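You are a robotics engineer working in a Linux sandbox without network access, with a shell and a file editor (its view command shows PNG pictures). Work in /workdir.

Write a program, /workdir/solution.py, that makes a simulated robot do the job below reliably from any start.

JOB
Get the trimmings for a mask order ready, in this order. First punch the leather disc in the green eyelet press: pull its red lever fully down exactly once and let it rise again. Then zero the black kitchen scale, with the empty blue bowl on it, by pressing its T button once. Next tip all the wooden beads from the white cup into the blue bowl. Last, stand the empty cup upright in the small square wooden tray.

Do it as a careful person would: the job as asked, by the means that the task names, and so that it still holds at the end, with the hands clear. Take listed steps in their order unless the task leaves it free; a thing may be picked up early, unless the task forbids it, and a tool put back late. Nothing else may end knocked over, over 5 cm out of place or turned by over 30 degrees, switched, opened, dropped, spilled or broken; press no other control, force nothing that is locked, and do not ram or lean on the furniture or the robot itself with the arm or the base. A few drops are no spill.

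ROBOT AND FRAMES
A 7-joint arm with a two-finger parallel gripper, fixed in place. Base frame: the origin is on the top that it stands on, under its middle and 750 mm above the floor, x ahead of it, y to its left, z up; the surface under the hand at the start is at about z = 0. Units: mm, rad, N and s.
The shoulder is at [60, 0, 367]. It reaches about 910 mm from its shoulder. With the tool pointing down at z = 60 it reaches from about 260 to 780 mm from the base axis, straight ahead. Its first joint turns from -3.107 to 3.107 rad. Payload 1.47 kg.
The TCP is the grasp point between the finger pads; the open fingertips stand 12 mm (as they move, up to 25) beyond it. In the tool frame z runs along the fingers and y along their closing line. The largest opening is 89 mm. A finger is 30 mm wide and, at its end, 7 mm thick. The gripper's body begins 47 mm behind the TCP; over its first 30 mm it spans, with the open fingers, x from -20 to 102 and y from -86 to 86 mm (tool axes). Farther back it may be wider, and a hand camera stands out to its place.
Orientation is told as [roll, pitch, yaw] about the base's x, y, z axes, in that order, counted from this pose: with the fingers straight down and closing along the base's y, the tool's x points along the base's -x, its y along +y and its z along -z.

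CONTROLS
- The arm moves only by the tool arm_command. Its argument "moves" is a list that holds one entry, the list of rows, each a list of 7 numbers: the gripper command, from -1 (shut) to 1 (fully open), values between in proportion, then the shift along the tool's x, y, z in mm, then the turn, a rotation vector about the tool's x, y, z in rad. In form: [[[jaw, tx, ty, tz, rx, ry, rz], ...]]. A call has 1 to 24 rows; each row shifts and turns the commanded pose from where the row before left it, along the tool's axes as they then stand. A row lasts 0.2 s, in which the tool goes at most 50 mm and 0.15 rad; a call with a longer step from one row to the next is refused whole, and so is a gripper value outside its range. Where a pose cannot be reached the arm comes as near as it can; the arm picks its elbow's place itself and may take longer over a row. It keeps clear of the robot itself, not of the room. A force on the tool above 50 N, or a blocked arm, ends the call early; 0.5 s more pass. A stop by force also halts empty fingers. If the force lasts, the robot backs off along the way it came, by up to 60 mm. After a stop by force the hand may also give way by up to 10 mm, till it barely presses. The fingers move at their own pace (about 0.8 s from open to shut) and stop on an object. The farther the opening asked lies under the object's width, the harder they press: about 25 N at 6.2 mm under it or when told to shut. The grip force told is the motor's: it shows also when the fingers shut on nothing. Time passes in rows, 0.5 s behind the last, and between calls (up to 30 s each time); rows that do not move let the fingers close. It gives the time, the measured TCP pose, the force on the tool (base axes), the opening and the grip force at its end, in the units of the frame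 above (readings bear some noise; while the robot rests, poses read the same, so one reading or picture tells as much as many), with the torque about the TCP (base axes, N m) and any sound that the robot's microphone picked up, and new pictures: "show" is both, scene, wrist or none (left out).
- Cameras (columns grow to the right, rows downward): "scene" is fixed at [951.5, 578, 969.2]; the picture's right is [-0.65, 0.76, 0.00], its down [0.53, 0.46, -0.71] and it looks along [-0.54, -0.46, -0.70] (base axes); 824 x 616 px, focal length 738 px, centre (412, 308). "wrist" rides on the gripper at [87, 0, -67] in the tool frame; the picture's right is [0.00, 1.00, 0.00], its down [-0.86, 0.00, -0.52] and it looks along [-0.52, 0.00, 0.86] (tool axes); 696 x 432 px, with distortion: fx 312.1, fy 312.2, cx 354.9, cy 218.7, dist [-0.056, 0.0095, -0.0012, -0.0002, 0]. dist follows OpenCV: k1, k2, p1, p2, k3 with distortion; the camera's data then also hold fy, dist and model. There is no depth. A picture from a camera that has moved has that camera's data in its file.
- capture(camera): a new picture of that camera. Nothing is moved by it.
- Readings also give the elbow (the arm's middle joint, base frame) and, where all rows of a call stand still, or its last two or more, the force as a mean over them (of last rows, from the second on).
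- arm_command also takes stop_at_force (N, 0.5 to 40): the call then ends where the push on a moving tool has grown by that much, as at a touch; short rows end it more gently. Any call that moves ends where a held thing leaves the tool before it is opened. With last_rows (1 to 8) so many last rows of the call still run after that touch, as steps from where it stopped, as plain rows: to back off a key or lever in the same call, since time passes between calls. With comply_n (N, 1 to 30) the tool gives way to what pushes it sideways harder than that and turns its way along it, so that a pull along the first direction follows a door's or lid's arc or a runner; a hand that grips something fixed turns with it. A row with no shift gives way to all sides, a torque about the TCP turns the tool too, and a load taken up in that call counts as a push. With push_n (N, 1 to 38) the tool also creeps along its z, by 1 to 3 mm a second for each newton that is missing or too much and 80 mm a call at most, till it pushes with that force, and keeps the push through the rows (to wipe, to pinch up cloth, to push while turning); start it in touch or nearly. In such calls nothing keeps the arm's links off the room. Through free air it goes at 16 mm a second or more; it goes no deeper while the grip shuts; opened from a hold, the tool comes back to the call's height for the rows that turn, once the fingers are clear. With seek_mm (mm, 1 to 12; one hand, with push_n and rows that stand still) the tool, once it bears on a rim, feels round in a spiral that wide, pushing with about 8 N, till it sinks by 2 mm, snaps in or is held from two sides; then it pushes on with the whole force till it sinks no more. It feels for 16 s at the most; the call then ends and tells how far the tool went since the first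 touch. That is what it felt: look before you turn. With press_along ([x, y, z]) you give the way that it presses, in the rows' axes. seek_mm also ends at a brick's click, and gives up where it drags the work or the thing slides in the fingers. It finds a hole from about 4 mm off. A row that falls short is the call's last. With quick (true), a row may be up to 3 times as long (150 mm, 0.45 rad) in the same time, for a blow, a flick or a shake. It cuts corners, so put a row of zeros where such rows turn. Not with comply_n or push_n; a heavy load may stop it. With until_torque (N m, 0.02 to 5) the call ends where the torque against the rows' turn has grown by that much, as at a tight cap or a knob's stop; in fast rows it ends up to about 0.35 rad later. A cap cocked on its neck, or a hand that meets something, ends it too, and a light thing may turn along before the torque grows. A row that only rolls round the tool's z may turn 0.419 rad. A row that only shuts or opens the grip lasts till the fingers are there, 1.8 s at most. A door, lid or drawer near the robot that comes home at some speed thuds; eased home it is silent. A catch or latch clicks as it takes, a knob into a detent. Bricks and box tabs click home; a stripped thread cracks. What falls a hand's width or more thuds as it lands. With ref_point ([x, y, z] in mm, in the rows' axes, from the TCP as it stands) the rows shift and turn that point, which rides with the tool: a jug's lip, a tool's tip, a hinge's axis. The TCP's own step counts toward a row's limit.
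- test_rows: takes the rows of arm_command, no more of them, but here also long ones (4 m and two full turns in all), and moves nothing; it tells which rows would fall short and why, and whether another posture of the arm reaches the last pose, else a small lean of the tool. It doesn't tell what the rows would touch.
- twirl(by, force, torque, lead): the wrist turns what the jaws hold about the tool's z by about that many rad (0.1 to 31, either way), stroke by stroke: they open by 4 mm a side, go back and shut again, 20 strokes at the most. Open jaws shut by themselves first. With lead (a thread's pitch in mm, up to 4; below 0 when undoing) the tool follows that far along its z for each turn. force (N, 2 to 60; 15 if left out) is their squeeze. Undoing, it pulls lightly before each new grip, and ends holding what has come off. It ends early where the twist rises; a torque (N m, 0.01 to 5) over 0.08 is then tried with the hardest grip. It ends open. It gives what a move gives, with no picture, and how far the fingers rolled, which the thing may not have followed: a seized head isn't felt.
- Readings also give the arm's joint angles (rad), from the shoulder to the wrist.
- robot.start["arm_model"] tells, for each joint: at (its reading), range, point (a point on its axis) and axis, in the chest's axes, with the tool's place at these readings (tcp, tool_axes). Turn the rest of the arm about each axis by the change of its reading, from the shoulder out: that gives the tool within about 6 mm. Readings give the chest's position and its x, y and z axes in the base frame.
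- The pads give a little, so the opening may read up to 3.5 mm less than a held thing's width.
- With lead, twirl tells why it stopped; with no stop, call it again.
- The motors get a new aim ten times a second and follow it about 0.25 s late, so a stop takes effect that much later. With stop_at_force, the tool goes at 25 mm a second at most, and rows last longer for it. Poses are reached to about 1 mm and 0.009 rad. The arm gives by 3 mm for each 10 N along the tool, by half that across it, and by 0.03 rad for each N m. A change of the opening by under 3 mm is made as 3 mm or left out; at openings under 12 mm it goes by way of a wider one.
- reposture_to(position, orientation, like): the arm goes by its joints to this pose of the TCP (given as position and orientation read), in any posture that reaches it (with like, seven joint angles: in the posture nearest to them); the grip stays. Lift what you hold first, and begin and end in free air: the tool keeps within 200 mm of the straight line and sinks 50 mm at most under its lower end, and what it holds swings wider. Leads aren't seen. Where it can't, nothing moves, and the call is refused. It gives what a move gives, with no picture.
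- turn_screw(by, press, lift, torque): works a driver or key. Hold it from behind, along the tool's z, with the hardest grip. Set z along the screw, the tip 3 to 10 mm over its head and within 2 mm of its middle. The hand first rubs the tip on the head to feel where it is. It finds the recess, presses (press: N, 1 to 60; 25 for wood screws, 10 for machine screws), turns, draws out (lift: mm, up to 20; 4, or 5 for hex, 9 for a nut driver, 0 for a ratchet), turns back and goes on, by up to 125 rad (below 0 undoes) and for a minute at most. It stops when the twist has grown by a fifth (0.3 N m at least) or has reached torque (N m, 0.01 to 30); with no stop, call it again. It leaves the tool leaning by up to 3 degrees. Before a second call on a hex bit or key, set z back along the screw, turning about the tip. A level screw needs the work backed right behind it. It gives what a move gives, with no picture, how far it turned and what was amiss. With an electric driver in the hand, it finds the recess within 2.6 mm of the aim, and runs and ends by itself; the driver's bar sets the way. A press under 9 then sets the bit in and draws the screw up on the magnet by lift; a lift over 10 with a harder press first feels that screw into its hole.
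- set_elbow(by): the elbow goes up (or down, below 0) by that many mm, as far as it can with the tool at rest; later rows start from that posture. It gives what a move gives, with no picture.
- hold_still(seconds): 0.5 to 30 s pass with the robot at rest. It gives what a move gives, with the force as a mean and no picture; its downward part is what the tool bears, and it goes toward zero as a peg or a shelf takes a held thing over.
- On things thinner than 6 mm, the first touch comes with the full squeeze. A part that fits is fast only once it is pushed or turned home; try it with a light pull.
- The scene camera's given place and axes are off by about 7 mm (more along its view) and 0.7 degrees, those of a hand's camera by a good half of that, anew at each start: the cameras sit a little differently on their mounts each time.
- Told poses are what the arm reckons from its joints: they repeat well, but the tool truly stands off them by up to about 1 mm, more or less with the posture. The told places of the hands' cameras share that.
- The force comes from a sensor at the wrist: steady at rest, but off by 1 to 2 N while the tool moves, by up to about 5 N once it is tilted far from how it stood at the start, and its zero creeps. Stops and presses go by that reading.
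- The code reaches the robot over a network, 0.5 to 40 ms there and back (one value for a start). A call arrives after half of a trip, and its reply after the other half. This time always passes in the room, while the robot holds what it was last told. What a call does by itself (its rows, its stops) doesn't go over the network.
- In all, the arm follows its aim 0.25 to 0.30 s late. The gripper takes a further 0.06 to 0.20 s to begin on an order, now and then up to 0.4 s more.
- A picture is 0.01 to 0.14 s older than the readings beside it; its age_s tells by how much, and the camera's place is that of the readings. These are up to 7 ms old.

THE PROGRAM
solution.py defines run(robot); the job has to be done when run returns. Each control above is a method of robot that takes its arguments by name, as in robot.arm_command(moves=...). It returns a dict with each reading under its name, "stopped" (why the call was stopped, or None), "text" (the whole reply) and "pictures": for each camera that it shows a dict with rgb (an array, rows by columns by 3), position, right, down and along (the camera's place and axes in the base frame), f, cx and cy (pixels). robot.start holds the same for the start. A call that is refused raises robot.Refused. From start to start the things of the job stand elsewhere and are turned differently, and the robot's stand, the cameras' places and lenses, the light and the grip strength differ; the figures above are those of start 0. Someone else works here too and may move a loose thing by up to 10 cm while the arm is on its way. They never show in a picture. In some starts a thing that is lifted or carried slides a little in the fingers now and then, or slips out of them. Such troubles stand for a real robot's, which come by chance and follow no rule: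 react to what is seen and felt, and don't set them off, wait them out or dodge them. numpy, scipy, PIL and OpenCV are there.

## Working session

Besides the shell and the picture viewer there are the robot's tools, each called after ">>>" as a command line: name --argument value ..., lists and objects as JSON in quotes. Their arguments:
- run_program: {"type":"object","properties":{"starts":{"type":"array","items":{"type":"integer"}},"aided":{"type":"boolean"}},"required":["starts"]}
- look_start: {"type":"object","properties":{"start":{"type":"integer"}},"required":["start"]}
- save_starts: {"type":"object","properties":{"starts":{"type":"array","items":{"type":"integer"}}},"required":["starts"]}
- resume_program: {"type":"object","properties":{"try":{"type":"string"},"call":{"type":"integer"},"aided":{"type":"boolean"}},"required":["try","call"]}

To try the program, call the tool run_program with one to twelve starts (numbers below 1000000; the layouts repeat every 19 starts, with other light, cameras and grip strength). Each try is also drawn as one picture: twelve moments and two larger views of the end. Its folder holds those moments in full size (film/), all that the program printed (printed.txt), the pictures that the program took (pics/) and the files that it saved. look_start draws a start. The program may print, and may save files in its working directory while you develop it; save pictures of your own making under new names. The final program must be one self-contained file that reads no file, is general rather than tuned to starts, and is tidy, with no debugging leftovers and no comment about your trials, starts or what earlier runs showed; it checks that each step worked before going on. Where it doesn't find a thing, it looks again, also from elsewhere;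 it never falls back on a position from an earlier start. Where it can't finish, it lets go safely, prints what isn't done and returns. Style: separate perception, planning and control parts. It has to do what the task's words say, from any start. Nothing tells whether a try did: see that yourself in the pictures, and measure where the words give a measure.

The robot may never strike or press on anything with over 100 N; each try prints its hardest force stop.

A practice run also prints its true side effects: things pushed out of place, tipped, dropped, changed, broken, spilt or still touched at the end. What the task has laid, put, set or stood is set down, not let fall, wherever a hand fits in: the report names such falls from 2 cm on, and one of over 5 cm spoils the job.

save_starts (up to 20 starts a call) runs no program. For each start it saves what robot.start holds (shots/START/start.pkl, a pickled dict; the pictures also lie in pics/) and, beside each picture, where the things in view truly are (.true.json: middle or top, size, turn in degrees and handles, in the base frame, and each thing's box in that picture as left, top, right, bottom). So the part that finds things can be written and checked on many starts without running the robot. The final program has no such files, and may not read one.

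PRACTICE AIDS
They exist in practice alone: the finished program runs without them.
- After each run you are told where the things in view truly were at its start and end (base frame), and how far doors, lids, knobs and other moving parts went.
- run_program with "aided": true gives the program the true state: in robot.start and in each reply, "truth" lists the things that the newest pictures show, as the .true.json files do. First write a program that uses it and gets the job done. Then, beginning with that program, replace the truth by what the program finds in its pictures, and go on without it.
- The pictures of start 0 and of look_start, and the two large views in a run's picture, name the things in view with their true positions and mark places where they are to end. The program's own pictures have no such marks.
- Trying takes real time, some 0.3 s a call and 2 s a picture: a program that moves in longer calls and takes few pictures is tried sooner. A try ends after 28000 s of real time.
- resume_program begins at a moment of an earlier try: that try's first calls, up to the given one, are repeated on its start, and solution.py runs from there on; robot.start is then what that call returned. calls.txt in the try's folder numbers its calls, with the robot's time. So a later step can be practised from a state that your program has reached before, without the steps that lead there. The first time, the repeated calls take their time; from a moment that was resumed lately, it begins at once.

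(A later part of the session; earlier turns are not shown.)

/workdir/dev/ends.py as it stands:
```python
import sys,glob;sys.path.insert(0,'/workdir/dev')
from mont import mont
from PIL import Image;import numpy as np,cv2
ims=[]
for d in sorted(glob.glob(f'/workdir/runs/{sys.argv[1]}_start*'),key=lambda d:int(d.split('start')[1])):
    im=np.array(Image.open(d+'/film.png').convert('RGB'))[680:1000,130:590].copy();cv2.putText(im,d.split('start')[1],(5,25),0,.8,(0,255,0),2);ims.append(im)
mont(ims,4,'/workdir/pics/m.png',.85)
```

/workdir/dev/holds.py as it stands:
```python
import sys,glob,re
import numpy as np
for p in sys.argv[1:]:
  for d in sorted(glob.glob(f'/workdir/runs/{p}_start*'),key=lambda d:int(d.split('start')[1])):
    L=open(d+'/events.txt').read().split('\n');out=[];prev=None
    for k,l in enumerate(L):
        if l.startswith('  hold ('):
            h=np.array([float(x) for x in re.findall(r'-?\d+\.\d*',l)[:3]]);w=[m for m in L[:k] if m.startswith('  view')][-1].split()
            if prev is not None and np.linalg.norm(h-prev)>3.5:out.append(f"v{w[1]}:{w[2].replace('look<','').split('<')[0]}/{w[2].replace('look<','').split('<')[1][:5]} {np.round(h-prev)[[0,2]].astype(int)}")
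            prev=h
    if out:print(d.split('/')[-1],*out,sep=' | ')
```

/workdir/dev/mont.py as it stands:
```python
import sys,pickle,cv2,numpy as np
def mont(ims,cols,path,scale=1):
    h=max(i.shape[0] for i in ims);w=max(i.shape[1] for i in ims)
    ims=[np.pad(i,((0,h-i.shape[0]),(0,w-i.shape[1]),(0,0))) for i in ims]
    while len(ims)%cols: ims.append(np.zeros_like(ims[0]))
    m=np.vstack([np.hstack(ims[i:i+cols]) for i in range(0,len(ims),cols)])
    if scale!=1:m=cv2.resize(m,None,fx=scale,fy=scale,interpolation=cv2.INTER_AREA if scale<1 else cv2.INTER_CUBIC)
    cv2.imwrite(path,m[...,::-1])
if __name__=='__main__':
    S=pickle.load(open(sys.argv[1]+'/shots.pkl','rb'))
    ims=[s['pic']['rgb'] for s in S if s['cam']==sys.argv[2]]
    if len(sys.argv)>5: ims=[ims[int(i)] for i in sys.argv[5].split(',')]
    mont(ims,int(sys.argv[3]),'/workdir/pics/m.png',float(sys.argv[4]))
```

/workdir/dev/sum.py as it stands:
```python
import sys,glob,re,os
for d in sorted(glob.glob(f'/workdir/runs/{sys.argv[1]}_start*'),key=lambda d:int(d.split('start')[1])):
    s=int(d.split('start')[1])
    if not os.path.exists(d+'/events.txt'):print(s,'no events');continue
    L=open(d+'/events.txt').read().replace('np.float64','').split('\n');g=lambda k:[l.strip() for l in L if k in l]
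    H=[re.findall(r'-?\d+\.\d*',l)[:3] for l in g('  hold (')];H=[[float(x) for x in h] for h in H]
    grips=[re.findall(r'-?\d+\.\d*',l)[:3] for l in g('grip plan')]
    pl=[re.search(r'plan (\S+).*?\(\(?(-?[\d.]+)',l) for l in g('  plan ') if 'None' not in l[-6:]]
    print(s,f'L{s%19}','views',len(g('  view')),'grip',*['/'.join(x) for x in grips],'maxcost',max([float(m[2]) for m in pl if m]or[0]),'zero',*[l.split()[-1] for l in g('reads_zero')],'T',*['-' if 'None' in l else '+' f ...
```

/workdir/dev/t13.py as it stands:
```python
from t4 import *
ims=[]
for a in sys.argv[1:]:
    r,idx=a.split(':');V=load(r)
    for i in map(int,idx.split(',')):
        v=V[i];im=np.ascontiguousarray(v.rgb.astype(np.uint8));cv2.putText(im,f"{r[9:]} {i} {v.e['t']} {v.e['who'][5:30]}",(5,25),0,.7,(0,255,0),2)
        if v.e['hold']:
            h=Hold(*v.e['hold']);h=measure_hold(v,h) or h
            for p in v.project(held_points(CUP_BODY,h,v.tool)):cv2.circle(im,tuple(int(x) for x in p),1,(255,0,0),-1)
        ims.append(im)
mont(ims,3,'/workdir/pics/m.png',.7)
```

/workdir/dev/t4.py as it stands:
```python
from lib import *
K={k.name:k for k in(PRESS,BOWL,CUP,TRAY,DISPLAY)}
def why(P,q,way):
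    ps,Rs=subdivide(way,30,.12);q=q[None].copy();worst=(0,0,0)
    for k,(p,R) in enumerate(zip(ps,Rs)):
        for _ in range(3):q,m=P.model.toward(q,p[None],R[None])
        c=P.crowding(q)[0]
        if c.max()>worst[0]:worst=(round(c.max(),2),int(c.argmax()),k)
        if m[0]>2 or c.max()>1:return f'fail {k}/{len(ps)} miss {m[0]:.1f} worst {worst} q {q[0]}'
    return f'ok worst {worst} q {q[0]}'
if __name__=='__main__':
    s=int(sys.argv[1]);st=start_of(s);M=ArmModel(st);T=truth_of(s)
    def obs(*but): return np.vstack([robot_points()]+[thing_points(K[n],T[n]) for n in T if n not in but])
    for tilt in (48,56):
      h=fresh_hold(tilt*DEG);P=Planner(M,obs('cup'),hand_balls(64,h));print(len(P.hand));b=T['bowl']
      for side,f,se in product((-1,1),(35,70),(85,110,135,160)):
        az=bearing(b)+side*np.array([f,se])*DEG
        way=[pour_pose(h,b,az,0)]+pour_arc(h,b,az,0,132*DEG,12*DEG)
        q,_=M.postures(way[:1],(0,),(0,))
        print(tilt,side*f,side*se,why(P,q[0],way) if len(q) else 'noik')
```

>>> run_program --starts '[500,501,502,503,504,505,506,507,508,509,510,511]'

```text
start 500: the program ran to its end; ended at 197 s after 105 calls; force stops 0; side effects: none; picture: runs/030_start500/film.png
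truly, at the start (base frame, mm): press lever middle [421.0, 357.0, 224.0], turned to -0.0 degrees (shut 0.0, open 65.0); kitchen scale tare button middle [807.0, 91.0, 19.0], slid to -0.0 (shut 0.0, open 2.0); bead cup middle [316.0, 259.0, 30.0], turned -150.0 degrees; sorting bowl middle [694.0, 126.0, 41.0], turned 45.0 degrees; wooden tray top [899.0, -26.0, 4.0], turned -54.0 degrees
truly, at the end (base frame, mm): press lever middle [421.0, 357.0, 224.0], turned to -0.0 degrees (shut 0.0, open 65.0); kitchen scale tare button middle [807.0, 91.0, 19.0], slid to -0.0 (shut 0.0, open 2.0); bead cup middle [885.0, -27.0, 34.0], turned 74.0 degrees; sorting bowl middle [694.0, 126.0, 41.0], turned 45.0 degrees; wooden tray top [899.0, -26.0, 4.0], turned -54.0 degrees
truly, parts that move: press lever turns from 0 (shut) to 65 (open) degrees: -0 at the start, -0 to 65 on the way, -0 at the end; kitchen scale tare button slides from 0 (shut) to 2 (open) mm: -0 at the start, -0 to 1.3 on the way, -0 at the end; press ram slides from 0 (shut) to 24 (open) mm: -0 at the start, -0 to 23.5 on the way, -0 at the end; roll of sticky tape turns from 0 (shut) to 360 (open) degrees: 0 at the start, 0 to 0 on the way, 0 at the end; zero key slides from 0 (shut) to 2 (open) mm: -0 at the start, -0 to -0 on the way, -0 at the end; count key slides from 0 (shut) to 2 (open) mm: -0 at the start, -0 to -0 on the way, -0 at the end

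start 501: the program ran to its end; ended at 187 s after 106 calls; force stops 0; side effects: none; picture: runs/030_start501/film.png
truly, at the start (base frame, mm): press lever middle [386.0, 392.0, 224.0], turned to -0.0 degrees (shut 0.0, open 65.0); kitchen scale tare button middle [771.0, 127.0, 19.0], slid to -0.0 (shut 0.0, open 2.0); bead cup middle [238.0, 269.0, 30.0], turned 163.0 degrees; sorting bowl middle [659.0, 161.0, 41.0], turned 45.0 degrees; wooden tray top [612.0, -225.0, 4.0], turned -58.0 degrees
truly, at the end (base frame, mm): press lever middle [386.0, 392.0, 224.0], turned to -0.0 degrees (shut 0.0, open 65.0); kitchen scale tare button middle [771.0, 127.0, 19.0], slid to -0.0 (shut 0.0, open 2.0); bead cup middle [612.0, -225.0, 34.0], turned 35.0 degrees; sorting bowl middle [659.0, 161.0, 41.0], turned 45.0 degrees; wooden tray top [612.0, -225.0, 4.0], turned -58.0 degrees
truly, parts that move: press lever turns from 0 (shut) to 65 (open) degrees: -0 at the start, -0 to 65 on the way, -0 at the end; kitchen scale tare button slides from 0 (shut) to 2 (open) mm: -0 at the start, -0 to 1.4 on the way, -0 at the end; press ram slides from 0 (shut) to 24 (open) mm: -0 at the start, -0 to 23.5 on the way, -0 at the end; roll of sticky tape turns from 0 (shut) to 360 (open) degrees: 0 at the start, 0 to 0 on the way, 0 at the end; zero key slides from 0 (shut) to 2 (open) mm: -0 at the start, -0 to -0 on the way, -0 at the end; count key slides from 0 (shut) to 2 (open) mm: -0 at the start, -0 to -0 on the way, -0 at the end

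start 502: the program ran to its end; ended at 207 s after 104 calls; force stops 0; side effects: none; picture: runs/030_start502/film.png
truly, at the start (base frame, mm): press lever middle [386.0, 392.0, 224.0], turned to -0.0 degrees (shut 0.0, open 65.0); kitchen scale tare button middle [771.0, 127.0, 19.0], slid to -0.0 (shut 0.0, open 2.0); bead cup middle [502.0, 266.0, 30.0], turned -49.0 degrees; sorting bowl middle [659.0, 161.0, 41.0], turned 45.0 degrees; wooden tray top [689.0, -107.0, 4.0], turned 19.0 degrees
truly, at the end (base frame, mm): press lever middle [386.0, 392.0, 224.0], turned to -0.0 degrees (shut 0.0, open 65.0); kitchen scale tare button middle [771.0, 127.0, 19.0], slid to -0.0 (shut 0.0, open 2.0); bead cup middle [690.0, -106.0, 34.0], turned -105.0 degrees; sorting bowl middle [659.0, 161.0, 41.0], turned 45.0 degrees; wooden tray top [689.0, -107.0, 4.0], turned 19.0 degrees
truly, parts that move: press lever turns from 0 (shut) to 65 (open) degrees: -0 at the start, -0 to 65 on the way, -0 at the end; kitchen scale tare button slides from 0 (shut) to 2 (open) mm: -0 at the start, -0 to 1.4 on the way, -0 at the end; press ram slides from 0 (shut) to 24 (open) mm: -0 at the start, -0 to 23.5 on the way, -0 at the end; roll of sticky tape turns from 0 (shut) to 360 (open) degrees: 0 at the start, 0 to 0 on the way, 0 at the end; zero key slides from 0 (shut) to 2 (open) mm: -0 at the start, -0 to -0 on the way, -0 at the end; count key slides from 0 (shut) to 2 (open) mm: -0 at the start, -0 to -0 on the way, -0 at the end

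start 503: the program ran to its end; ended at 189 s after 104 calls; force stops 0; side effects: none; picture: runs/030_start503/film.png
truly, at the start (base frame, mm): press lever middle [386.0, 392.0, 224.0], turned to -0.0 degrees (shut 0.0, open 65.0); kitchen scale tare button middle [771.0, 126.0, 19.0], slid to -0.0 (shut 0.0, open 2.0); bead cup middle [351.0, 205.0, 30.0], turned 86.0 degrees; sorting bowl middle [659.0, 161.0, 41.0], turned 45.0 degrees; wooden tray top [794.0, -106.0, 4.0], turned -99.0 degrees; press ram middle [396.0, 382.0, 109.0], slid to -0.0 (shut 0.0, open 24.0)
truly, at the end (base frame, mm): press lever middle [386.0, 392.0, 224.0], turned to -0.0 degrees (shut 0.0, open 65.0); kitchen scale tare button middle [771.0, 126.0, 19.0], slid to -0.0 (shut 0.0, open 2.0); bead cup middle [794.0, -106.0, 34.0], turned -13.0 degrees; sorting bowl middle [659.0, 161.0, 41.0], turned 45.0 degrees; wooden tray top [794.0, -106.0, 4.0], turned -99.0 degrees
truly, parts that move: press lever turns from 0 (shut) to 65 (open) degrees: -0 at the start, -0 to 65 on the way, -0 at the end; kitchen scale tare button slides from 0 (shut) to 2 (open) mm: -0 at the start, -0 to 1.5 on the way, -0 at the end; press ram slides from 0 (shut) to 24 (open) mm: -0 at the start, -0 to 23.5 on the way, -0 at the end; roll of sticky tape turns from 0 (shut) to 360 (open) degrees: 0 at the start, 0 to 0 on the way, 0 at the end; zero key slides from 0 (shut) to 2 (open) mm: -0 at the start, -0 to -0 on the way, -0 at the end; count key slides from 0 (shut) to 2 (open) mm: -0 at the start, -0 to -0 on the way, -0 at the end

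start 504: the program ran to its end; ended at 205 s after 104 calls; force stops 0; side effects: none; picture: runs/030_start504/film.png
truly, at the start (base frame, mm): press lever middle [386.0, 392.0, 224.0], turned to -0.0 degrees (shut 0.0, open 65.0); kitchen scale tare button middle [771.0, 126.0, 19.0], slid to -0.0 (shut 0.0, open 2.0); bead cup middle [430.0, 215.0, 30.0], turned 96.0 degrees; sorting bowl middle [659.0, 161.0, 41.0], turned 45.0 degrees; wooden tray top [695.0, -261.0, 4.0], turned 101.0 degrees
truly, at the end (base frame, mm): press lever middle [386.0, 392.0, 224.0], turned to -0.0 degrees (shut 0.0, open 65.0); kitchen scale tare button middle [771.0, 126.0, 19.0], slid to -0.0 (shut 0.0, open 2.0); bead cup middle [693.0, -257.0, 34.0], turned -46.0 degrees; sorting bowl middle [659.0, 161.0, 41.0], turned 45.0 degrees; wooden tray top [695.0, -261.0, 4.0], turned 101.0 degrees
truly, parts that move: press lever turns from 0 (shut) to 65 (open) degrees: -0 at the start, -0 to 65 on the way, -0 at the end; kitchen scale tare button slides from 0 (shut) to 2 (open) mm: -0 at the start, -0 to 1.4 on the way, -0 at the end; press ram slides from 0 (shut) to 24 (open) mm: -0 at the start, -0 to 23.5 on the way, -0 at the end; roll of sticky tape turns from 0 (shut) to 360 (open) degrees: 0 at the start, 0 to 0 on the way, 0 at the end; zero key slides from 0 (shut) to 2 (open) mm: -0 at the start, -0 to -0 on the way, -0 at the end; count key slides from 0 (shut) to 2 (open) mm: -0 at the start, -0 to -0 on the way, -0 at the end

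start 505: the program ran to its end; ended at 203 s after 106 calls; force stops 0; side effects: none; picture: runs/030_start505/film.png
truly, at the start (base frame, mm): press lever middle [386.0, 392.0, 224.0], turned to -0.0 degrees (shut 0.0, open 65.0); kitchen scale tare button middle [771.0, 127.0, 19.0], slid to -0.0 (shut 0.0, open 2.0); bead cup middle [585.0, 308.0, 30.0], turned 153.0 degrees; sorting bowl middle [659.0, 161.0, 41.0], turned 45.0 degrees; wooden tray top [870.0, -74.0, 4.0], turned -27.0 degrees
truly, at the end (base frame, mm): press lever middle [386.0, 392.0, 224.0], turned to -0.0 degrees (shut 0.0, open 65.0); kitchen scale tare button middle [771.0, 127.0, 19.0], slid to -0.0 (shut 0.0, open 2.0); bead cup middle [864.0, -73.0, 34.0], turned 118.0 degrees; sorting bowl middle [690.0, 114.0, 41.0], turned 45.0 degrees; wooden tray top [870.0, -74.0, 4.0], turned -27.0 degrees
truly, parts that move: press lever turns from 0 (shut) to 65 (open) degrees: -0 at the start, -0 to 65 on the way, -0 at the end; kitchen scale tare button slides from 0 (shut) to 2 (open) mm: -0 at the start, -0 to 1.5 on the way, -0 at the end; press ram slides from 0 (shut) to 24 (open) mm: -0 at the start, -0 to 23.5 on the way, -0 at the end; roll of sticky tape turns from 0 (shut) to 360 (open) degrees: 0 at the start, 0 to 0 on the way, 0 at the end; zero key slides from 0 (shut) to 2 (open) mm: -0 at the start, -0 to -0 on the way, -0 at the end; count key slides from 0 (shut) to 2 (open) mm: -0 at the start, -0 to -0 on the way, -0 at the end

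start 506: the program ran to its end; ended at 200 s after 116 calls; force stops 0; side effects: none; picture: runs/030_start506/film.png
truly, at the start (base frame, mm): press lever middle [500.0, 254.0, 224.0], turned to -0.0 degrees (shut 0.0, open 65.0); kitchen scale tare button middle [585.0, -206.0, 19.0], slid to -0.0 (shut 0.0, open 2.0); bead cup middle [456.0, 146.0, 30.0], turned -26.0 degrees; sorting bowl middle [530.0, -102.0, 41.0], turned 0.0 degrees; wooden tray top [344.0, -400.0, 4.0], turned 153.0 degrees
truly, at the end (base frame, mm): press lever middle [500.0, 254.0, 224.0], turned to -0.0 degrees (shut 0.0, open 65.0); kitchen scale tare button middle [585.0, -206.0, 19.0], slid to -0.0 (shut 0.0, open 2.0); bead cup middle [352.0, -398.0, 34.0], turned 61.0 degrees; sorting bowl middle [530.0, -102.0, 41.0], turned 0.0 degrees; wooden tray top [346.0, -401.0, 4.0], turned 153.0 degrees
truly, parts that move: press lever turns from 0 (shut) to 65 (open) degrees: -0 at the start, -0 to 65 on the way, -0 at the end; kitchen scale tare button slides from 0 (shut) to 2 (open) mm: -0 at the start, -0 to 1.5 on the way, -0 at the end; press ram slides from 0 (shut) to 24 (open) mm: -0 at the start, -0 to 23.5 on the way, -0 at the end; roll of sticky tape turns from 0 (shut) to 360 (open) degrees: 0 at the start, 0 to 0 on the way, 0 at the end; zero key slides from 0 (shut) to 2 (open) mm: -0 at the start, -0 to -0 on the way, -0 at the end; count key slides from 0 (shut) to 2 (open) mm: -0 at the start, -0 to -0 on the way, -0 at the end

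start 507: the program ran to its end; ended at 199 s after 110 calls; force stops 0; side effects: none; picture: runs/030_start507/film.png
truly, at the start (base frame, mm): press lever middle [500.0, 254.0, 224.0], turned to -0.0 degrees (shut 0.0, open 65.0); kitchen scale tare button middle [585.0, -206.0, 19.0], slid to -0.0 (shut 0.0, open 2.0); bead cup middle [419.0, 196.0, 30.0], turned -52.0 degrees; sorting bowl middle [530.0, -102.0, 41.0], turned 0.0 degrees; wooden tray top [620.0, -317.0, 4.0], turned -43.0 degrees
truly, at the end (base frame, mm): press lever middle [500.0, 254.0, 224.0], turned to -0.0 degrees (shut 0.0, open 65.0); kitchen scale tare button middle [585.0, -206.0, 19.0], slid to -0.0 (shut 0.0, open 2.0); bead cup middle [617.0, -319.0, 34.0], turned -111.0 degrees; sorting bowl middle [530.0, -102.0, 41.0], turned 0.0 degrees; wooden tray top [620.0, -317.0, 4.0], turned -43.0 degrees
truly, parts that move: press lever turns from 0 (shut) to 65 (open) degrees: -0 at the start, -0 to 65 on the way, -0 at the end; kitchen scale tare button slides from 0 (shut) to 2 (open) mm: -0 at the start, -0 to 1.6 on the way, -0 at the end; press ram slides from 0 (shut) to 24 (open) mm: -0 at the start, -0 to 23.5 on the way, -0 at the end; roll of sticky tape turns from 0 (shut) to 360 (open) degrees: 0 at the start, 0 to 0 on the way, 0 at the end; zero key slides from 0 (shut) to 2 (open) mm: -0 at the start, -0 to -0 on the way, -0 at the end; count key slides from 0 (shut) to 2 (open) mm: -0 at the start, -0 to -0 on the way, -0 at the end

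start 508: the program ran to its end; ended at 195 s after 107 calls; force stops 0; side effects: none; picture: runs/030_start508/film.png
truly, at the start (base frame, mm): press lever middle [500.0, 254.0, 224.0], turned to -0.0 degrees (shut 0.0, open 65.0); kitchen scale tare button middle [585.0, -206.0, 19.0], slid to -0.0 (shut 0.0, open 2.0); bead cup middle [569.0, 131.0, 30.0], turned -52.0 degrees; sorting bowl middle [530.0, -102.0, 41.0], turned 0.0 degrees; wooden tray top [596.0, -439.0, 4.0], turned -178.0 degrees
truly, at the end (base frame, mm): press lever middle [500.0, 254.0, 224.0], turned to -0.0 degrees (shut 0.0, open 65.0); kitchen scale tare button middle [585.0, -206.0, 19.0], slid to -0.0 (shut 0.0, open 2.0); bead cup middle [587.0, -439.0, 34.0], turned -163.0 degrees; sorting bowl middle [530.0, -102.0, 41.0], turned 0.0 degrees; wooden tray top [596.0, -439.0, 4.0], turned -178.0 degrees
truly, parts that move: press lever turns from 0 (shut) to 65 (open) degrees: -0 at the start, -0 to 65 on the way, -0 at the end; kitchen scale tare button slides from 0 (shut) to 2 (open) mm: -0 at the start, -0 to 1.6 on the way, -0 at the end; press ram slides from 0 (shut) to 24 (open) mm: -0 at the start, -0 to 23.5 on the way, -0 at the end; roll of sticky tape turns from 0 (shut) to 360 (open) degrees: 0 at the start, 0 to 0 on the way, 0 at the end; zero key slides from 0 (shut) to 2 (open) mm: -0 at the start, -0 to -0 on the way, -0 at the end; count key slides from 0 (shut) to 2 (open) mm: -0 at the start, -0 to -0 on the way, -0 at the end

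start 509: the program ran to its end; ended at 206 s after 105 calls; force stops 0; side effects: none; picture: runs/030_start509/film.png
truly, at the start (base frame, mm): press lever middle [386.0, 392.0, 224.0], turned to -0.0 degrees (shut 0.0, open 65.0); kitchen scale tare button middle [771.0, 126.0, 19.0], slid to -0.0 (shut 0.0, open 2.0); bead cup middle [506.0, 343.0, 30.0], turned 7.0 degrees; sorting bowl middle [659.0, 161.0, 41.0], turned 45.0 degrees; wooden tray top [679.0, -223.0, 4.0], turned 112.0 degrees
truly, at the end (base frame, mm): press lever middle [386.0, 392.0, 224.0], turned to -0.0 degrees (shut 0.0, open 65.0); kitchen scale tare button middle [771.0, 126.0, 19.0], slid to -0.0 (shut 0.0, open 2.0); bead cup middle [678.0, -223.0, 34.0], turned -43.0 degrees; sorting bowl middle [659.0, 161.0, 41.0], turned 45.0 degrees; wooden tray top [679.0, -223.0, 4.0], turned 112.0 degrees
truly, parts that move: press lever turns from 0 (shut) to 65 (open) degrees: -0 at the start, -0 to 65 on the way, -0 at the end; kitchen scale tare button slides from 0 (shut) to 2 (open) mm: -0 at the start, -0 to 1.4 on the way, -0 at the end; press ram slides from 0 (shut) to 24 (open) mm: -0 at the start, -0 to 23.5 on the way, -0 at the end; roll of sticky tape turns from 0 (shut) to 360 (open) degrees: 0 at the start, 0 to 0 on the way, 0 at the end; zero key slides from 0 (shut) to 2 (open) mm: -0 at the start, -0 to -0 on the way, -0 at the end; count key slides from 0 (shut) to 2 (open) mm: -0 at the start, -0 to -0 on the way, -0 at the end

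start 510: the program ran to its end; ended at 191 s after 103 calls; force stops 0; side effects: none; picture: runs/030_start510/film.png
truly, at the start (base frame, mm): press lever middle [386.0, 392.0, 224.0], turned to -0.0 degrees (shut 0.0, open 65.0); kitchen scale tare button middle [771.0, 126.0, 19.0], slid to -0.0 (shut 0.0, open 2.0); bead cup middle [482.0, 206.0, 30.0], turned 93.0 degrees; sorting bowl middle [659.0, 161.0, 41.0], turned 45.0 degrees; wooden tray top [743.0, -182.0, 4.0], turned -77.0 degrees
truly, at the end (base frame, mm): press lever middle [386.0, 392.0, 224.0], turned to -0.0 degrees (shut 0.0, open 65.0); kitchen scale tare button middle [771.0, 126.0, 19.0], slid to -0.0 (shut 0.0, open 2.0); bead cup middle [742.0, -181.0, 34.0], turned 34.0 degrees; sorting bowl middle [659.0, 161.0, 41.0], turned 45.0 degrees; wooden tray top [743.0, -182.0, 4.0], turned -77.0 degrees
truly, parts that move: press lever turns from 0 (shut) to 65 (open) degrees: -0 at the start, -0 to 65 on the way, -0 at the end; kitchen scale tare button slides from 0 (shut) to 2 (open) mm: -0 at the start, -0 to 1.3 on the way, -0 at the end; press ram slides from 0 (shut) to 24 (open) mm: -0 at the start, -0 to 23.5 on the way, -0 at the end; roll of sticky tape turns from 0 (shut) to 360 (open) degrees: 0 at the start, 0 to 0 on the way, 0 at the end; zero key slides from 0 (shut) to 2 (open) mm: -0 at the start, -0 to -0 on the way, -0 at the end; count key slides from 0 (shut) to 2 (open) mm: -0 at the start, -0 to -0 on the way, -0 at the end

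start 511: the program ran to its end; ended at 193 s after 111 calls; force stops 0; side effects: none; picture: runs/030_start511/film.png
truly, at the start (base frame, mm): press lever middle [500.0, 254.0, 224.0], turned to -0.0 degrees (shut 0.0, open 65.0); kitchen scale tare button middle [585.0, -206.0, 19.0], slid to -0.0 (shut 0.0, open 2.0); bead cup middle [421.0, 280.0, 30.0], turned 90.0 degrees; sorting bowl middle [530.0, -102.0, 41.0], turned 0.0 degrees; wooden tray top [385.0, -400.0, 4.0], turned 171.0 degrees
truly, at the end (base frame, mm): press lever middle [500.0, 254.0, 224.0], turned to -0.0 degrees (shut 0.0, open 65.0); kitchen scale tare button middle [585.0, -206.0, 19.0], slid to -0.0 (shut 0.0, open 2.0); bead cup middle [384.0, -398.0, 34.0], turned -21.0 degrees; sorting bowl middle [530.0, -102.0, 41.0], turned 0.0 degrees; wooden tray top [385.0, -400.0, 4.0], turned 171.0 degrees
truly, parts that move: press lever turns from 0 (shut) to 65 (open) degrees: -0 at the start, -0 to 65 on the way, -0 at the end; kitchen scale tare button slides from 0 (shut) to 2 (open) mm: -0 at the start, -0 to 1.5 on the way, -0 at the end; press ram slides from 0 (shut) to 24 (open) mm: -0 at the start, -0 to 23.5 on the way, -0 at the end; roll of sticky tape turns from 0 (shut) to 360 (open) degrees: 0 at the start, 0 to 0 on the way, 0 at the end; zero key slides from 0 (shut) to 2 (open) mm: -0 at the start, -0 to -0 on the way, -0 at the end; count key slides from 0 (shut) to 2 (open) mm: -0 at the start, -0 to -0 on the way, -0 at the end
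```

```bash
cd /workdir && python3 dev/sum.py 030; python3 dev/holds.py 030; python3 dev/ends.py 030; cat runs/030_*/printed.txt
```

```text
500 L6 views 28 grip 0.54/135./56. maxcost 4.53 zero True T + + beads F nohold 0 last [2.81, 0.91, 29.26]
501 L7 views 28 grip 4.74/-180./56. maxcost 1.6 zero True T + + beads F nohold 0 last [3.73, -0.05, 25.72]
502 L8 views 28 grip 0.66/105./56. maxcost 1.17 zero True T + + beads F nohold 0 last [0.78, -1.11, 27.51]
503 L9 views 28 grip 0.49/150./56. maxcost 0.89 zero True T + + beads F nohold 0 last [3.36, -0.59, 26.65]
504 L10 views 28 grip 0.5/120./56. maxcost 1.07 zero True T + + beads F nohold 0 last [1.73, -0.78, 27.49]
505 L11 views 29 grip 0.68/75./56. maxcost 1.06 zero None T + + beads F nohold 0 last [2.81, 0.15, 26.49]
506 L12 views 29 grip 0.38/135./56. maxcost 1.32 zero True T + + beads F F nohold 0 last [11.67, -1.16, 40.87]
507 L13 views 28 grip 0.48/75./48. maxcost 3.8 zero True T + + beads F nohold 0 last [3.08, -0.35, 26.27]
508 L14 views 28 grip 0.39/105./56. maxcost 1.33 zero True T + + beads F nohold 0 last [6.83, -1.41, 41.71]
509 L15 views 28 grip 0.49/90./56. maxcost 0.84 zero True T + + beads F nohold 0 last [3.99, -0.97, 26.47]
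510 L16 views 28 grip 0.47/105./56. maxcost 0.84 zero True T + + beads F nohold 0 last [2.69, 1.62, 23.56]
511 L17 views 28 grip 1.09/0./48. maxcost 2.76 zero True T + + beads F nohold 0 last [3.24, -0.7, 27.35]
030_start506 | v20:tip/empty [4 5] | v24:stand/with_ [3 7]
030_start508 | v24:set_down/stand [1 5] | v26:set_down/stand [2 4]
030_start511 | v22:tip/empty [-2 -4]
```

View /workdir/pics/m.png

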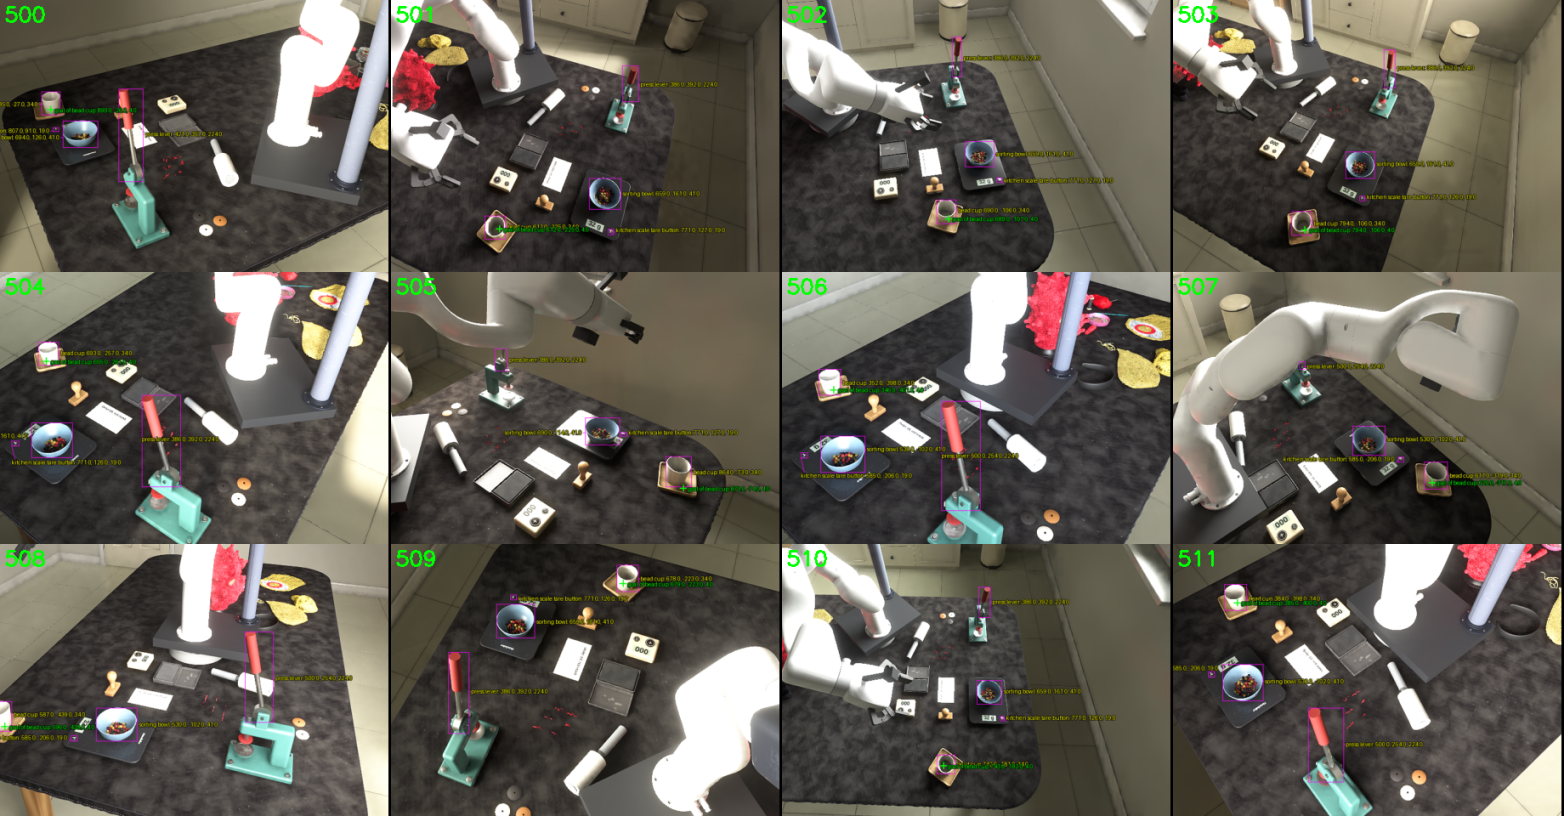

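```bash
cd /workdir && cut -c1-210 runs/030_start506/events.txt | sed 's/np.float64//g' | tail -75
```

```text
  move go<rise<take_cup<pour<with_cup<tip_beads t 116.4 p [ 457.1 -255.2  499.6] q [-0.56 -0.16 -0.21  1.82  0.44  1.35 -1.34] F [0.0, -0.4, 1.4] w 0.0   
  repost dt 2.3 p [531.7  39.5 498.8] q [-0.7   0.13  0.47  1.55  0.66  1.74 -1.66] dq 0.01
  repost dt 2.3 p [458.4 145.4 500. ] q [-0.84  0.47  1.08  1.42  0.46  1.98 -1.97] dq 0.01
  move go<enter<take_cup<pour<with_cup<tip_beads t 125.2 p [458.9 144.9 101.4] q [-0.63  0.96  0.73  1.83  0.11  1.24 -2.35] F [-1.3, -0.3, 0.2] w 80.9   
  view 13 look<look<close_on_cup<take_cup<pour<with_cup<tip_beads
  note cup [457.59 145.24  -0.04]
  move go<close_on_cup<take_cup<pour<with_cup<tip_beads t 126.4 p [459.  142.9  77.3] q [-0.61  1.01  0.71  1.81  0.09  1.21 -2.36] F [-1.4, -0.1, 0.2] w 80.9   
  view 14 look<look<close_on_cup<take_cup<pour<with_cup<tip_beads
  note cup [457.76 145.84  -0.06]
  move go<close_on_cup<take_cup<pour<with_cup<tip_beads t 127.5 p [459.7 143.5  77.2] q [-0.61  1.01  0.71  1.8   0.09  1.21 -2.36] F [-1.2, -0.4, 0.0] w 80.9   
  move touch<close_on_cup<take_cup<pour<with_cup<tip_beads t 130.0 p [458.9 143.3  32. ] q [-0.57  1.11  0.66  1.75  0.05  1.16 -2.39] F [-1.5, -0.1, 0.3] w 80.9 {'stop_at_force': 8}  
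  view 15 look<close_on_cup<take_cup<pour<with_cup<tip_beads
  hold (array([ 2.04, -0.59, 28.17]), (56.0))
  plan from_here<from_here<approach_bowl<pour<with_cup<tip_beads 12 of 54 ((1.13), array([72.6, 77.6]), None, array([ 0.31,  0.88, -0.1 ,  1.75, -1.01,  1.52, -0.49]))
  move go<approach_bowl<pour<with_cup<tip_beads t 134.3 p [459.1 142.3 152.7] q [-0.68  0.85  0.8   1.86  0.15  1.31 -2.32] F [-1.5, -0.3, -0.7] w 61.9   
  view 16 look<look<check_grip<approach_bowl<pour<with_cup<tip_beads
  hold (array([ 2.42, -0.71, 27.95]), (56.0))
  move go<approach_bowl<pour<with_cup<tip_beads t 138.2 p [ 514.9 -147.5  153.5] q [-1.26  0.71  0.66  1.98  0.57  1.04 -2.33] F [-1.1, -1.2, 1.1] w 61.1   
  view 17 look<look<check_grip<approach_bowl<pour<with_cup<tip_beads
  hold (array([ 4.39, -0.95, 28.88]), (56.0))
  move go<aim_at_bowl<approach_bowl<pour<with_cup<tip_beads t 139.0 p [ 513.4 -149.3  142.4] q [-1.26  0.73  0.65  1.97  0.56  1.03 -2.34] F [-1.0, -1.1, 1.1] w 61.1   
  move go<tip<aim_at_bowl<approach_bowl<pour<with_cup<tip_beads t 142.8 p [ 515.1 -163.2  150.1] q [-0.83  0.38  0.43  2.16  0.04  0.68 -1.8 ] F [-0.5, -0.3, -0.3] w 61.1   
  view 18 look<look<tip<aim_at_bowl<approach_bowl<pour<with_cup<tip_beads
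  hold (array([ 4.81, -0.69, 28.77]), (56.0))
  note bowl [ 530.88 -102.46   -0.05]
  move go<tip<aim_at_bowl<approach_bowl<pour<with_cup<tip_beads t 144.6 p [ 516.9 -160.3  117.9] q [-0.54  0.41  0.22  2.19 -0.36  0.57 -1.37] F [0.2, 0.1, -0.7] w 61.1   
  view 19 look<look<tip<aim_at_bowl<approach_bowl<pour<with_cup<tip_beads
  hold (array([ 4.75, -0.57, 29.29]), (56.0))
  note bowl [ 530.89 -102.     -0.04]
  move go<tip<empty_cup<pour<with_cup<tip_beads t 151.5 p [ 520.8 -140.9  120. ] q [-0.    0.55 -0.01  2.04 -0.94  1.01 -0.65] F [1.1, 1.4, -2.1] w 59.5   
  view 20 look<look<tip<empty_cup<pour<with_cup<tip_beads
  hold (array([ 9.2 , -1.21, 34.64]), (56.0))
  move go<tip<empty_cup<pour<with_cup<tip_beads t 156.5 p [ 524.4 -120.5  135.7] q [ 0.23  0.76 -0.05  1.85 -1.01  1.41 -0.51] F [1.6, 1.6, -2.0] w 59.5   
  view 21 look<look<tip<empty_cup<pour<with_cup<tip_beads
  hold (array([ 8.67, -1.14, 34.46]), (56.0))
  move go<tip<empty_cup<pour<with_cup<tip_beads t 164.9 p [ 513.8 -168.1  148.6] q [-0.82  0.38  0.41  2.15  0.06  0.68 -1.83] F [-0.1, -0.3, -0.2] w 59.5   
  view 22 look<look<tip<empty_cup<pour<with_cup<tip_beads
  hold (array([ 8.98, -0.86, 34.18]), (56.0))
  beads False
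  move go<pour<with_cup<tip_beads t 168.8 p [ 514.7 -149.2  142.7] q [-1.23  0.72  0.62  1.97  0.59  1.04 -2.36] F [-0.9, -1.6, 1.4] w 59.5   
  plan from_here<from_here<carry_to<stand<with_cup<stand_cup 0 of 72 None
  view 23 look<look<carry_to<stand<with_cup<stand_cup
  hold (array([ 8.72, -0.83, 33.55]), (56.0))
  beads False
  plan from_gate<carry_to<stand<with_cup<stand_cup 37 of 119 ((1.32), (-144.19315015365683), array([-0.26,  0.39,  0.08,  1.26, -0.82,  2.13,  2.12]), array([-0.54,  0.94, -0.05,  1.75, -0.9
  plan from_here<from_here<rise<take_posture<enter<carry_to<stand<with_cup<stand_cup 3 of 3 ((0.12), (0.0), None, array([-1.41,  0.21,  0.76,  1.6 ,  0.77,  1.73, -1.91]))
  move go<rise<take_posture<enter<carry_to<stand<with_cup<stand_cup t 172.1 p [ 513.9 -148.4  501.4] q [-1.39  0.2   0.74  1.6   0.78  1.73 -1.91] F [-1.3, -1.6, 0.9] w 58.8   
  repost dt 1.6 p [ 505.8 -100.6  501.4] q [-1.18  0.27  0.64  1.5   0.7   1.89 -1.24] dq 0.03
  repost dt 1.5 p [448.2 -52.5 501.1] q [-1.02  0.28  0.62  1.44  0.56  2.15 -0.56] dq 0.02
  repost dt 1.5 p [ 332.8 -100.5  500.6] q [-0.83  0.19  0.45  1.46  0.1   2.46  0.11] dq 0.01
  repost dt 1.5 p [ 308.  -216.8  500.6] q [-0.62  0.21  0.23  1.44 -0.46  2.4   0.78] dq 0.02
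  repost dt 1.6 p [ 367.1 -276.4  500.4] q [-0.48  0.31  0.17  1.35 -0.73  2.24  1.46] dq 0.04
  repost dt 1.5 p [ 446.1 -261.8  499.7] q [-0.3   0.39  0.14  1.25 -0.83  2.14  2.13] dq 0.06
  move go<enter<carry_to<stand<with_cup<stand_cup t 184.2 p [ 491.2 -293.8  146.1] q [-0.31  0.9   0.04  1.41 -0.74  1.59  2.54] F [0.3, 1.1, -2.3] w 57.2   
  view 24 look<look<stand<with_cup<stand_cup
  hold (array([11.74, -0.88, 40.92]), (56.0))
  note tray [ 347.75 -398.06    1.1 ]
  move go<set_down<stand<with_cup<stand_cup t 186.8 p [ 356.8 -392.9   93.3] q [-0.52  0.78 -0.06  1.82 -0.92  1.22  2.59] F [0.5, 1.2, -2.3] w 57.2   
  view 25 look<look<set_down<stand<with_cup<stand_cup
  hold (array([11.71, -0.79, 40.83]), (56.0))
  move go<set_down<stand<with_cup<stand_cup t 187.9 p [ 356.9 -393.1   59.7] q [-0.54  0.87 -0.04  1.78 -0.94  1.2   2.63] F [0.3, 1.6, -2.3] w 57.2   
  view 26 look<look<set_down<stand<with_cup<stand_cup
  hold (array([11.63, -0.87, 41.23]), (56.0))
  move touch<set_down<stand<with_cup<stand_cup t 190.1 p [ 356.5 -393.5   37. ] q [-0.53  0.93 -0.05  1.74 -0.94  1.18  2.65] F [0.5, 1.2, -2.0] w 57.2 {'stop_at_force': 4}  
  move touch<set_down<stand<with_cup<stand_cup t 192.7 p [ 356.3 -393.6   28.8] q [-0.53  0.95 -0.06  1.73 -0.94  1.17  2.66] F [0.5, 1.6, -1.1] w 57.2 {'stop_at_force': 3} STOP stopped in row 10: the force on 
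  view 27 look<look<set_down<stand<with_cup<stand_cup
  hold (array([11.67, -1.16, 40.87]), (56.0))
  note cup [ 346.2  -399.43    0.  ]
  move go<set_down<stand<with_cup<stand_cup t 195.3 p [ 354.9 -392.9   98.6] q [-0.52  0.76 -0.07  1.83 -0.91  1.22  2.58] F [0.7, 1.3, -1.8] w 80.9   
  move go<review_tray<stand<with_cup<stand_cup t 196.7 p [ 354.5 -392.2  167.8] q [-0.52  0.6  -0.05  1.88 -0.9   1.3   2.5 ] F [0.3, 1.3, -1.7] w 80.9   
  view 28 look<look<review_tray<stand<with_cup<stand_cup
  note cup [ 354.75 -396.65    0.12]
  note tray [ 347.96 -400.01    1.11]
  plan from_here<from_here<rise<let_go 3 of 3 ((0.1), (0.0), None, array([-0.47,  0.22, -0.04,  1.52, -0.88,  1.83,  1.96]))
  move go<rise<let_go t 200.1 p [ 354.9 -390.6  500. ] q [-0.43  0.21 -0.09  1.52 -0.87  1.82  1.96] F [0.3, 1.5, -1.9] w 88.9   
```

```bash
cd /workdir && cut -c1-200 runs/030_start505/events.txt | sed 's/np.float64//g' | sed -n '/zero_scale/,/grip plan/p' | head -50; ls runs/030_start505 runs/030_start505/film
```

```text
  plan from_gate<approach_button<zero_scale 45 of 45 ((0.22), (10.1728404181545), array([ 0.05, -0.02,  0.08,  1.75,  0.03,  0.92, -0.06]), array([ 0.18,  1.02, -0.  ,  1.49, -0.  
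  plan from_here<from_here<rise<take_posture<enter<approach_button<zero_scale 3 of 3 ((0.03), (0.0), None, array([ 0.53, -0.26,  0.09,  1.94,  0.35,  1.17, -0.19]))
  move go<rise<take_posture<enter<approach_button<zero_scale t 81.1 p [405.2 327.2 498.9] q [ 0.53 -0.26  0.09  1.94  0.35  1.17 -0.2 ] F [0.2, 1.4, 1.4] w 0.0   
  repost dt 1.6 p [634.7  79.6 500.2] q [ 0.24 -0.02 -0.1   1.75  0.02  0.92 -0.05] dq 0.19
  move go<enter<approach_button<zero_scale t 84.6 p [641.6  83.  239.9] q [ 0.21  0.26 -0.06  2.19  0.12  0.2  -0.14] F [-0.4, -0.2, 0.4] w 0.0   
  move go<sight_button<approach_button<zero_scale t 85.4 p [641.3  83.4 240. ] q [ 0.21  0.26 -0.06  2.19  0.12  0.2  -0.14] F [-0.3, -0.2, 0.9] w 0.0   
  view 9 look<look<sight_button<approach_button<zero_scale
  note bowl [658.36 161.89  -0.01]
  button [770.68 126.95  21.  ]
  move go<sight_button<approach_button<zero_scale t 86.7 p [642.4  84.  140.4] q [ 0.13  0.5   0.03  2.19  0.17 -0.04 -0.19] F [-0.5, -0.1, 0.6] w 0.0   
  view 10 look<look<sight_button<approach_button<zero_scale
  note bowl [658.19 161.14  -0.01]
  button [770.32 125.89  21.  ]
  move go<button_is_clear<approach_button<zero_scale t 88.3 p [722.1 119.  129.9] q [ 0.24  0.72 -0.05  1.82  0.16  0.11 -0.12] F [-0.5, -0.3, 0.8] w 0.0   
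  view 11 look<look<button_is_clear<approach_button<zero_scale
  move go<press_button<zero_scale t 90.3 p [771.3 128.2  57.3] q [ 0.22  1.03 -0.04  1.49  0.15  0.13 -0.11] F [-0.2, -0.7, 0.9] w 0.0   
  move touch<press_button<zero_scale t 94.3 p [772.4 128.5  47.8] q [ 0.22  1.06 -0.04  1.47  0.15  0.12 -0.11] F [-0.4, 0.3, 2.4] w 0.0 {'stop_at_force': 6} STOP stopped in row 17: the force on the t
  move go<press_button<zero_scale t 97.2 p [641.8  81.1 140.4] q [ 0.12  0.5   0.04  2.19  0.15 -0.04 -0.18] F [-0.1, 0.2, 0.8] w 0.0   
  view 12 look<look<shows_zero<zero_scale
  note bowl [689.42 114.67  -0.  ]
  plan from_here<from_here<shows_zero<zero_scale 6 of 6 ((0.07), (0.0), None, array([-0.38,  0.56,  0.28,  2.02,  0.12,  0.12, -0.46]))
  move go<shows_zero<zero_scale t 102.3 p [683.8 -62.3 159.7] q [-0.39  0.56  0.29  2.02  0.11  0.12 -0.46] F [-0.4, 0.9, 0.4] w 0.0   
  view 13 look<look<shows_zero<zero_scale
  reads_zero None
  plan from_here<from_here<shows_zero<zero_scale 6 of 6 ((0.0), (0.0), None, array([-0.38,  0.56,  0.28,  2.02,  0.11,  0.12, -0.46]))
  move go<shows_zero<zero_scale t 106.8 p [683.6 -63.5 159.7] q [-0.39  0.56  0.29  2.02  0.11  0.11 -0.46] F [-0.3, 0.0, 0.8] w 0.0   
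  grip plan ((0.68), array([75., 56.,  0.]), array([-1.18,  0.66,  1.81,  1.99,  0.09,  0.59, -0.94]), array([-0.6 ,  1.47,  0.97,  1.96, -0.17, -0.05, -1.51])) 19.5
runs/030_start505:
calls.txt
events.txt
film
film.png
log.pkl
pics
printed.txt
solution.py

runs/030_start505/film:
00_0s.png
01_14s.png
02_26s.png
03_61s.png
04_73s.png
05_85s.png
06_97s.png
07_129s.png
08_147s.png
09_164s.png
10_185s.png
11_203s.png
```

```bash
cd /workdir && python3 dev/t13.py 030_start505:11,12,13; ls runs/030_start505/pics | wc -l
```

```text
60
```

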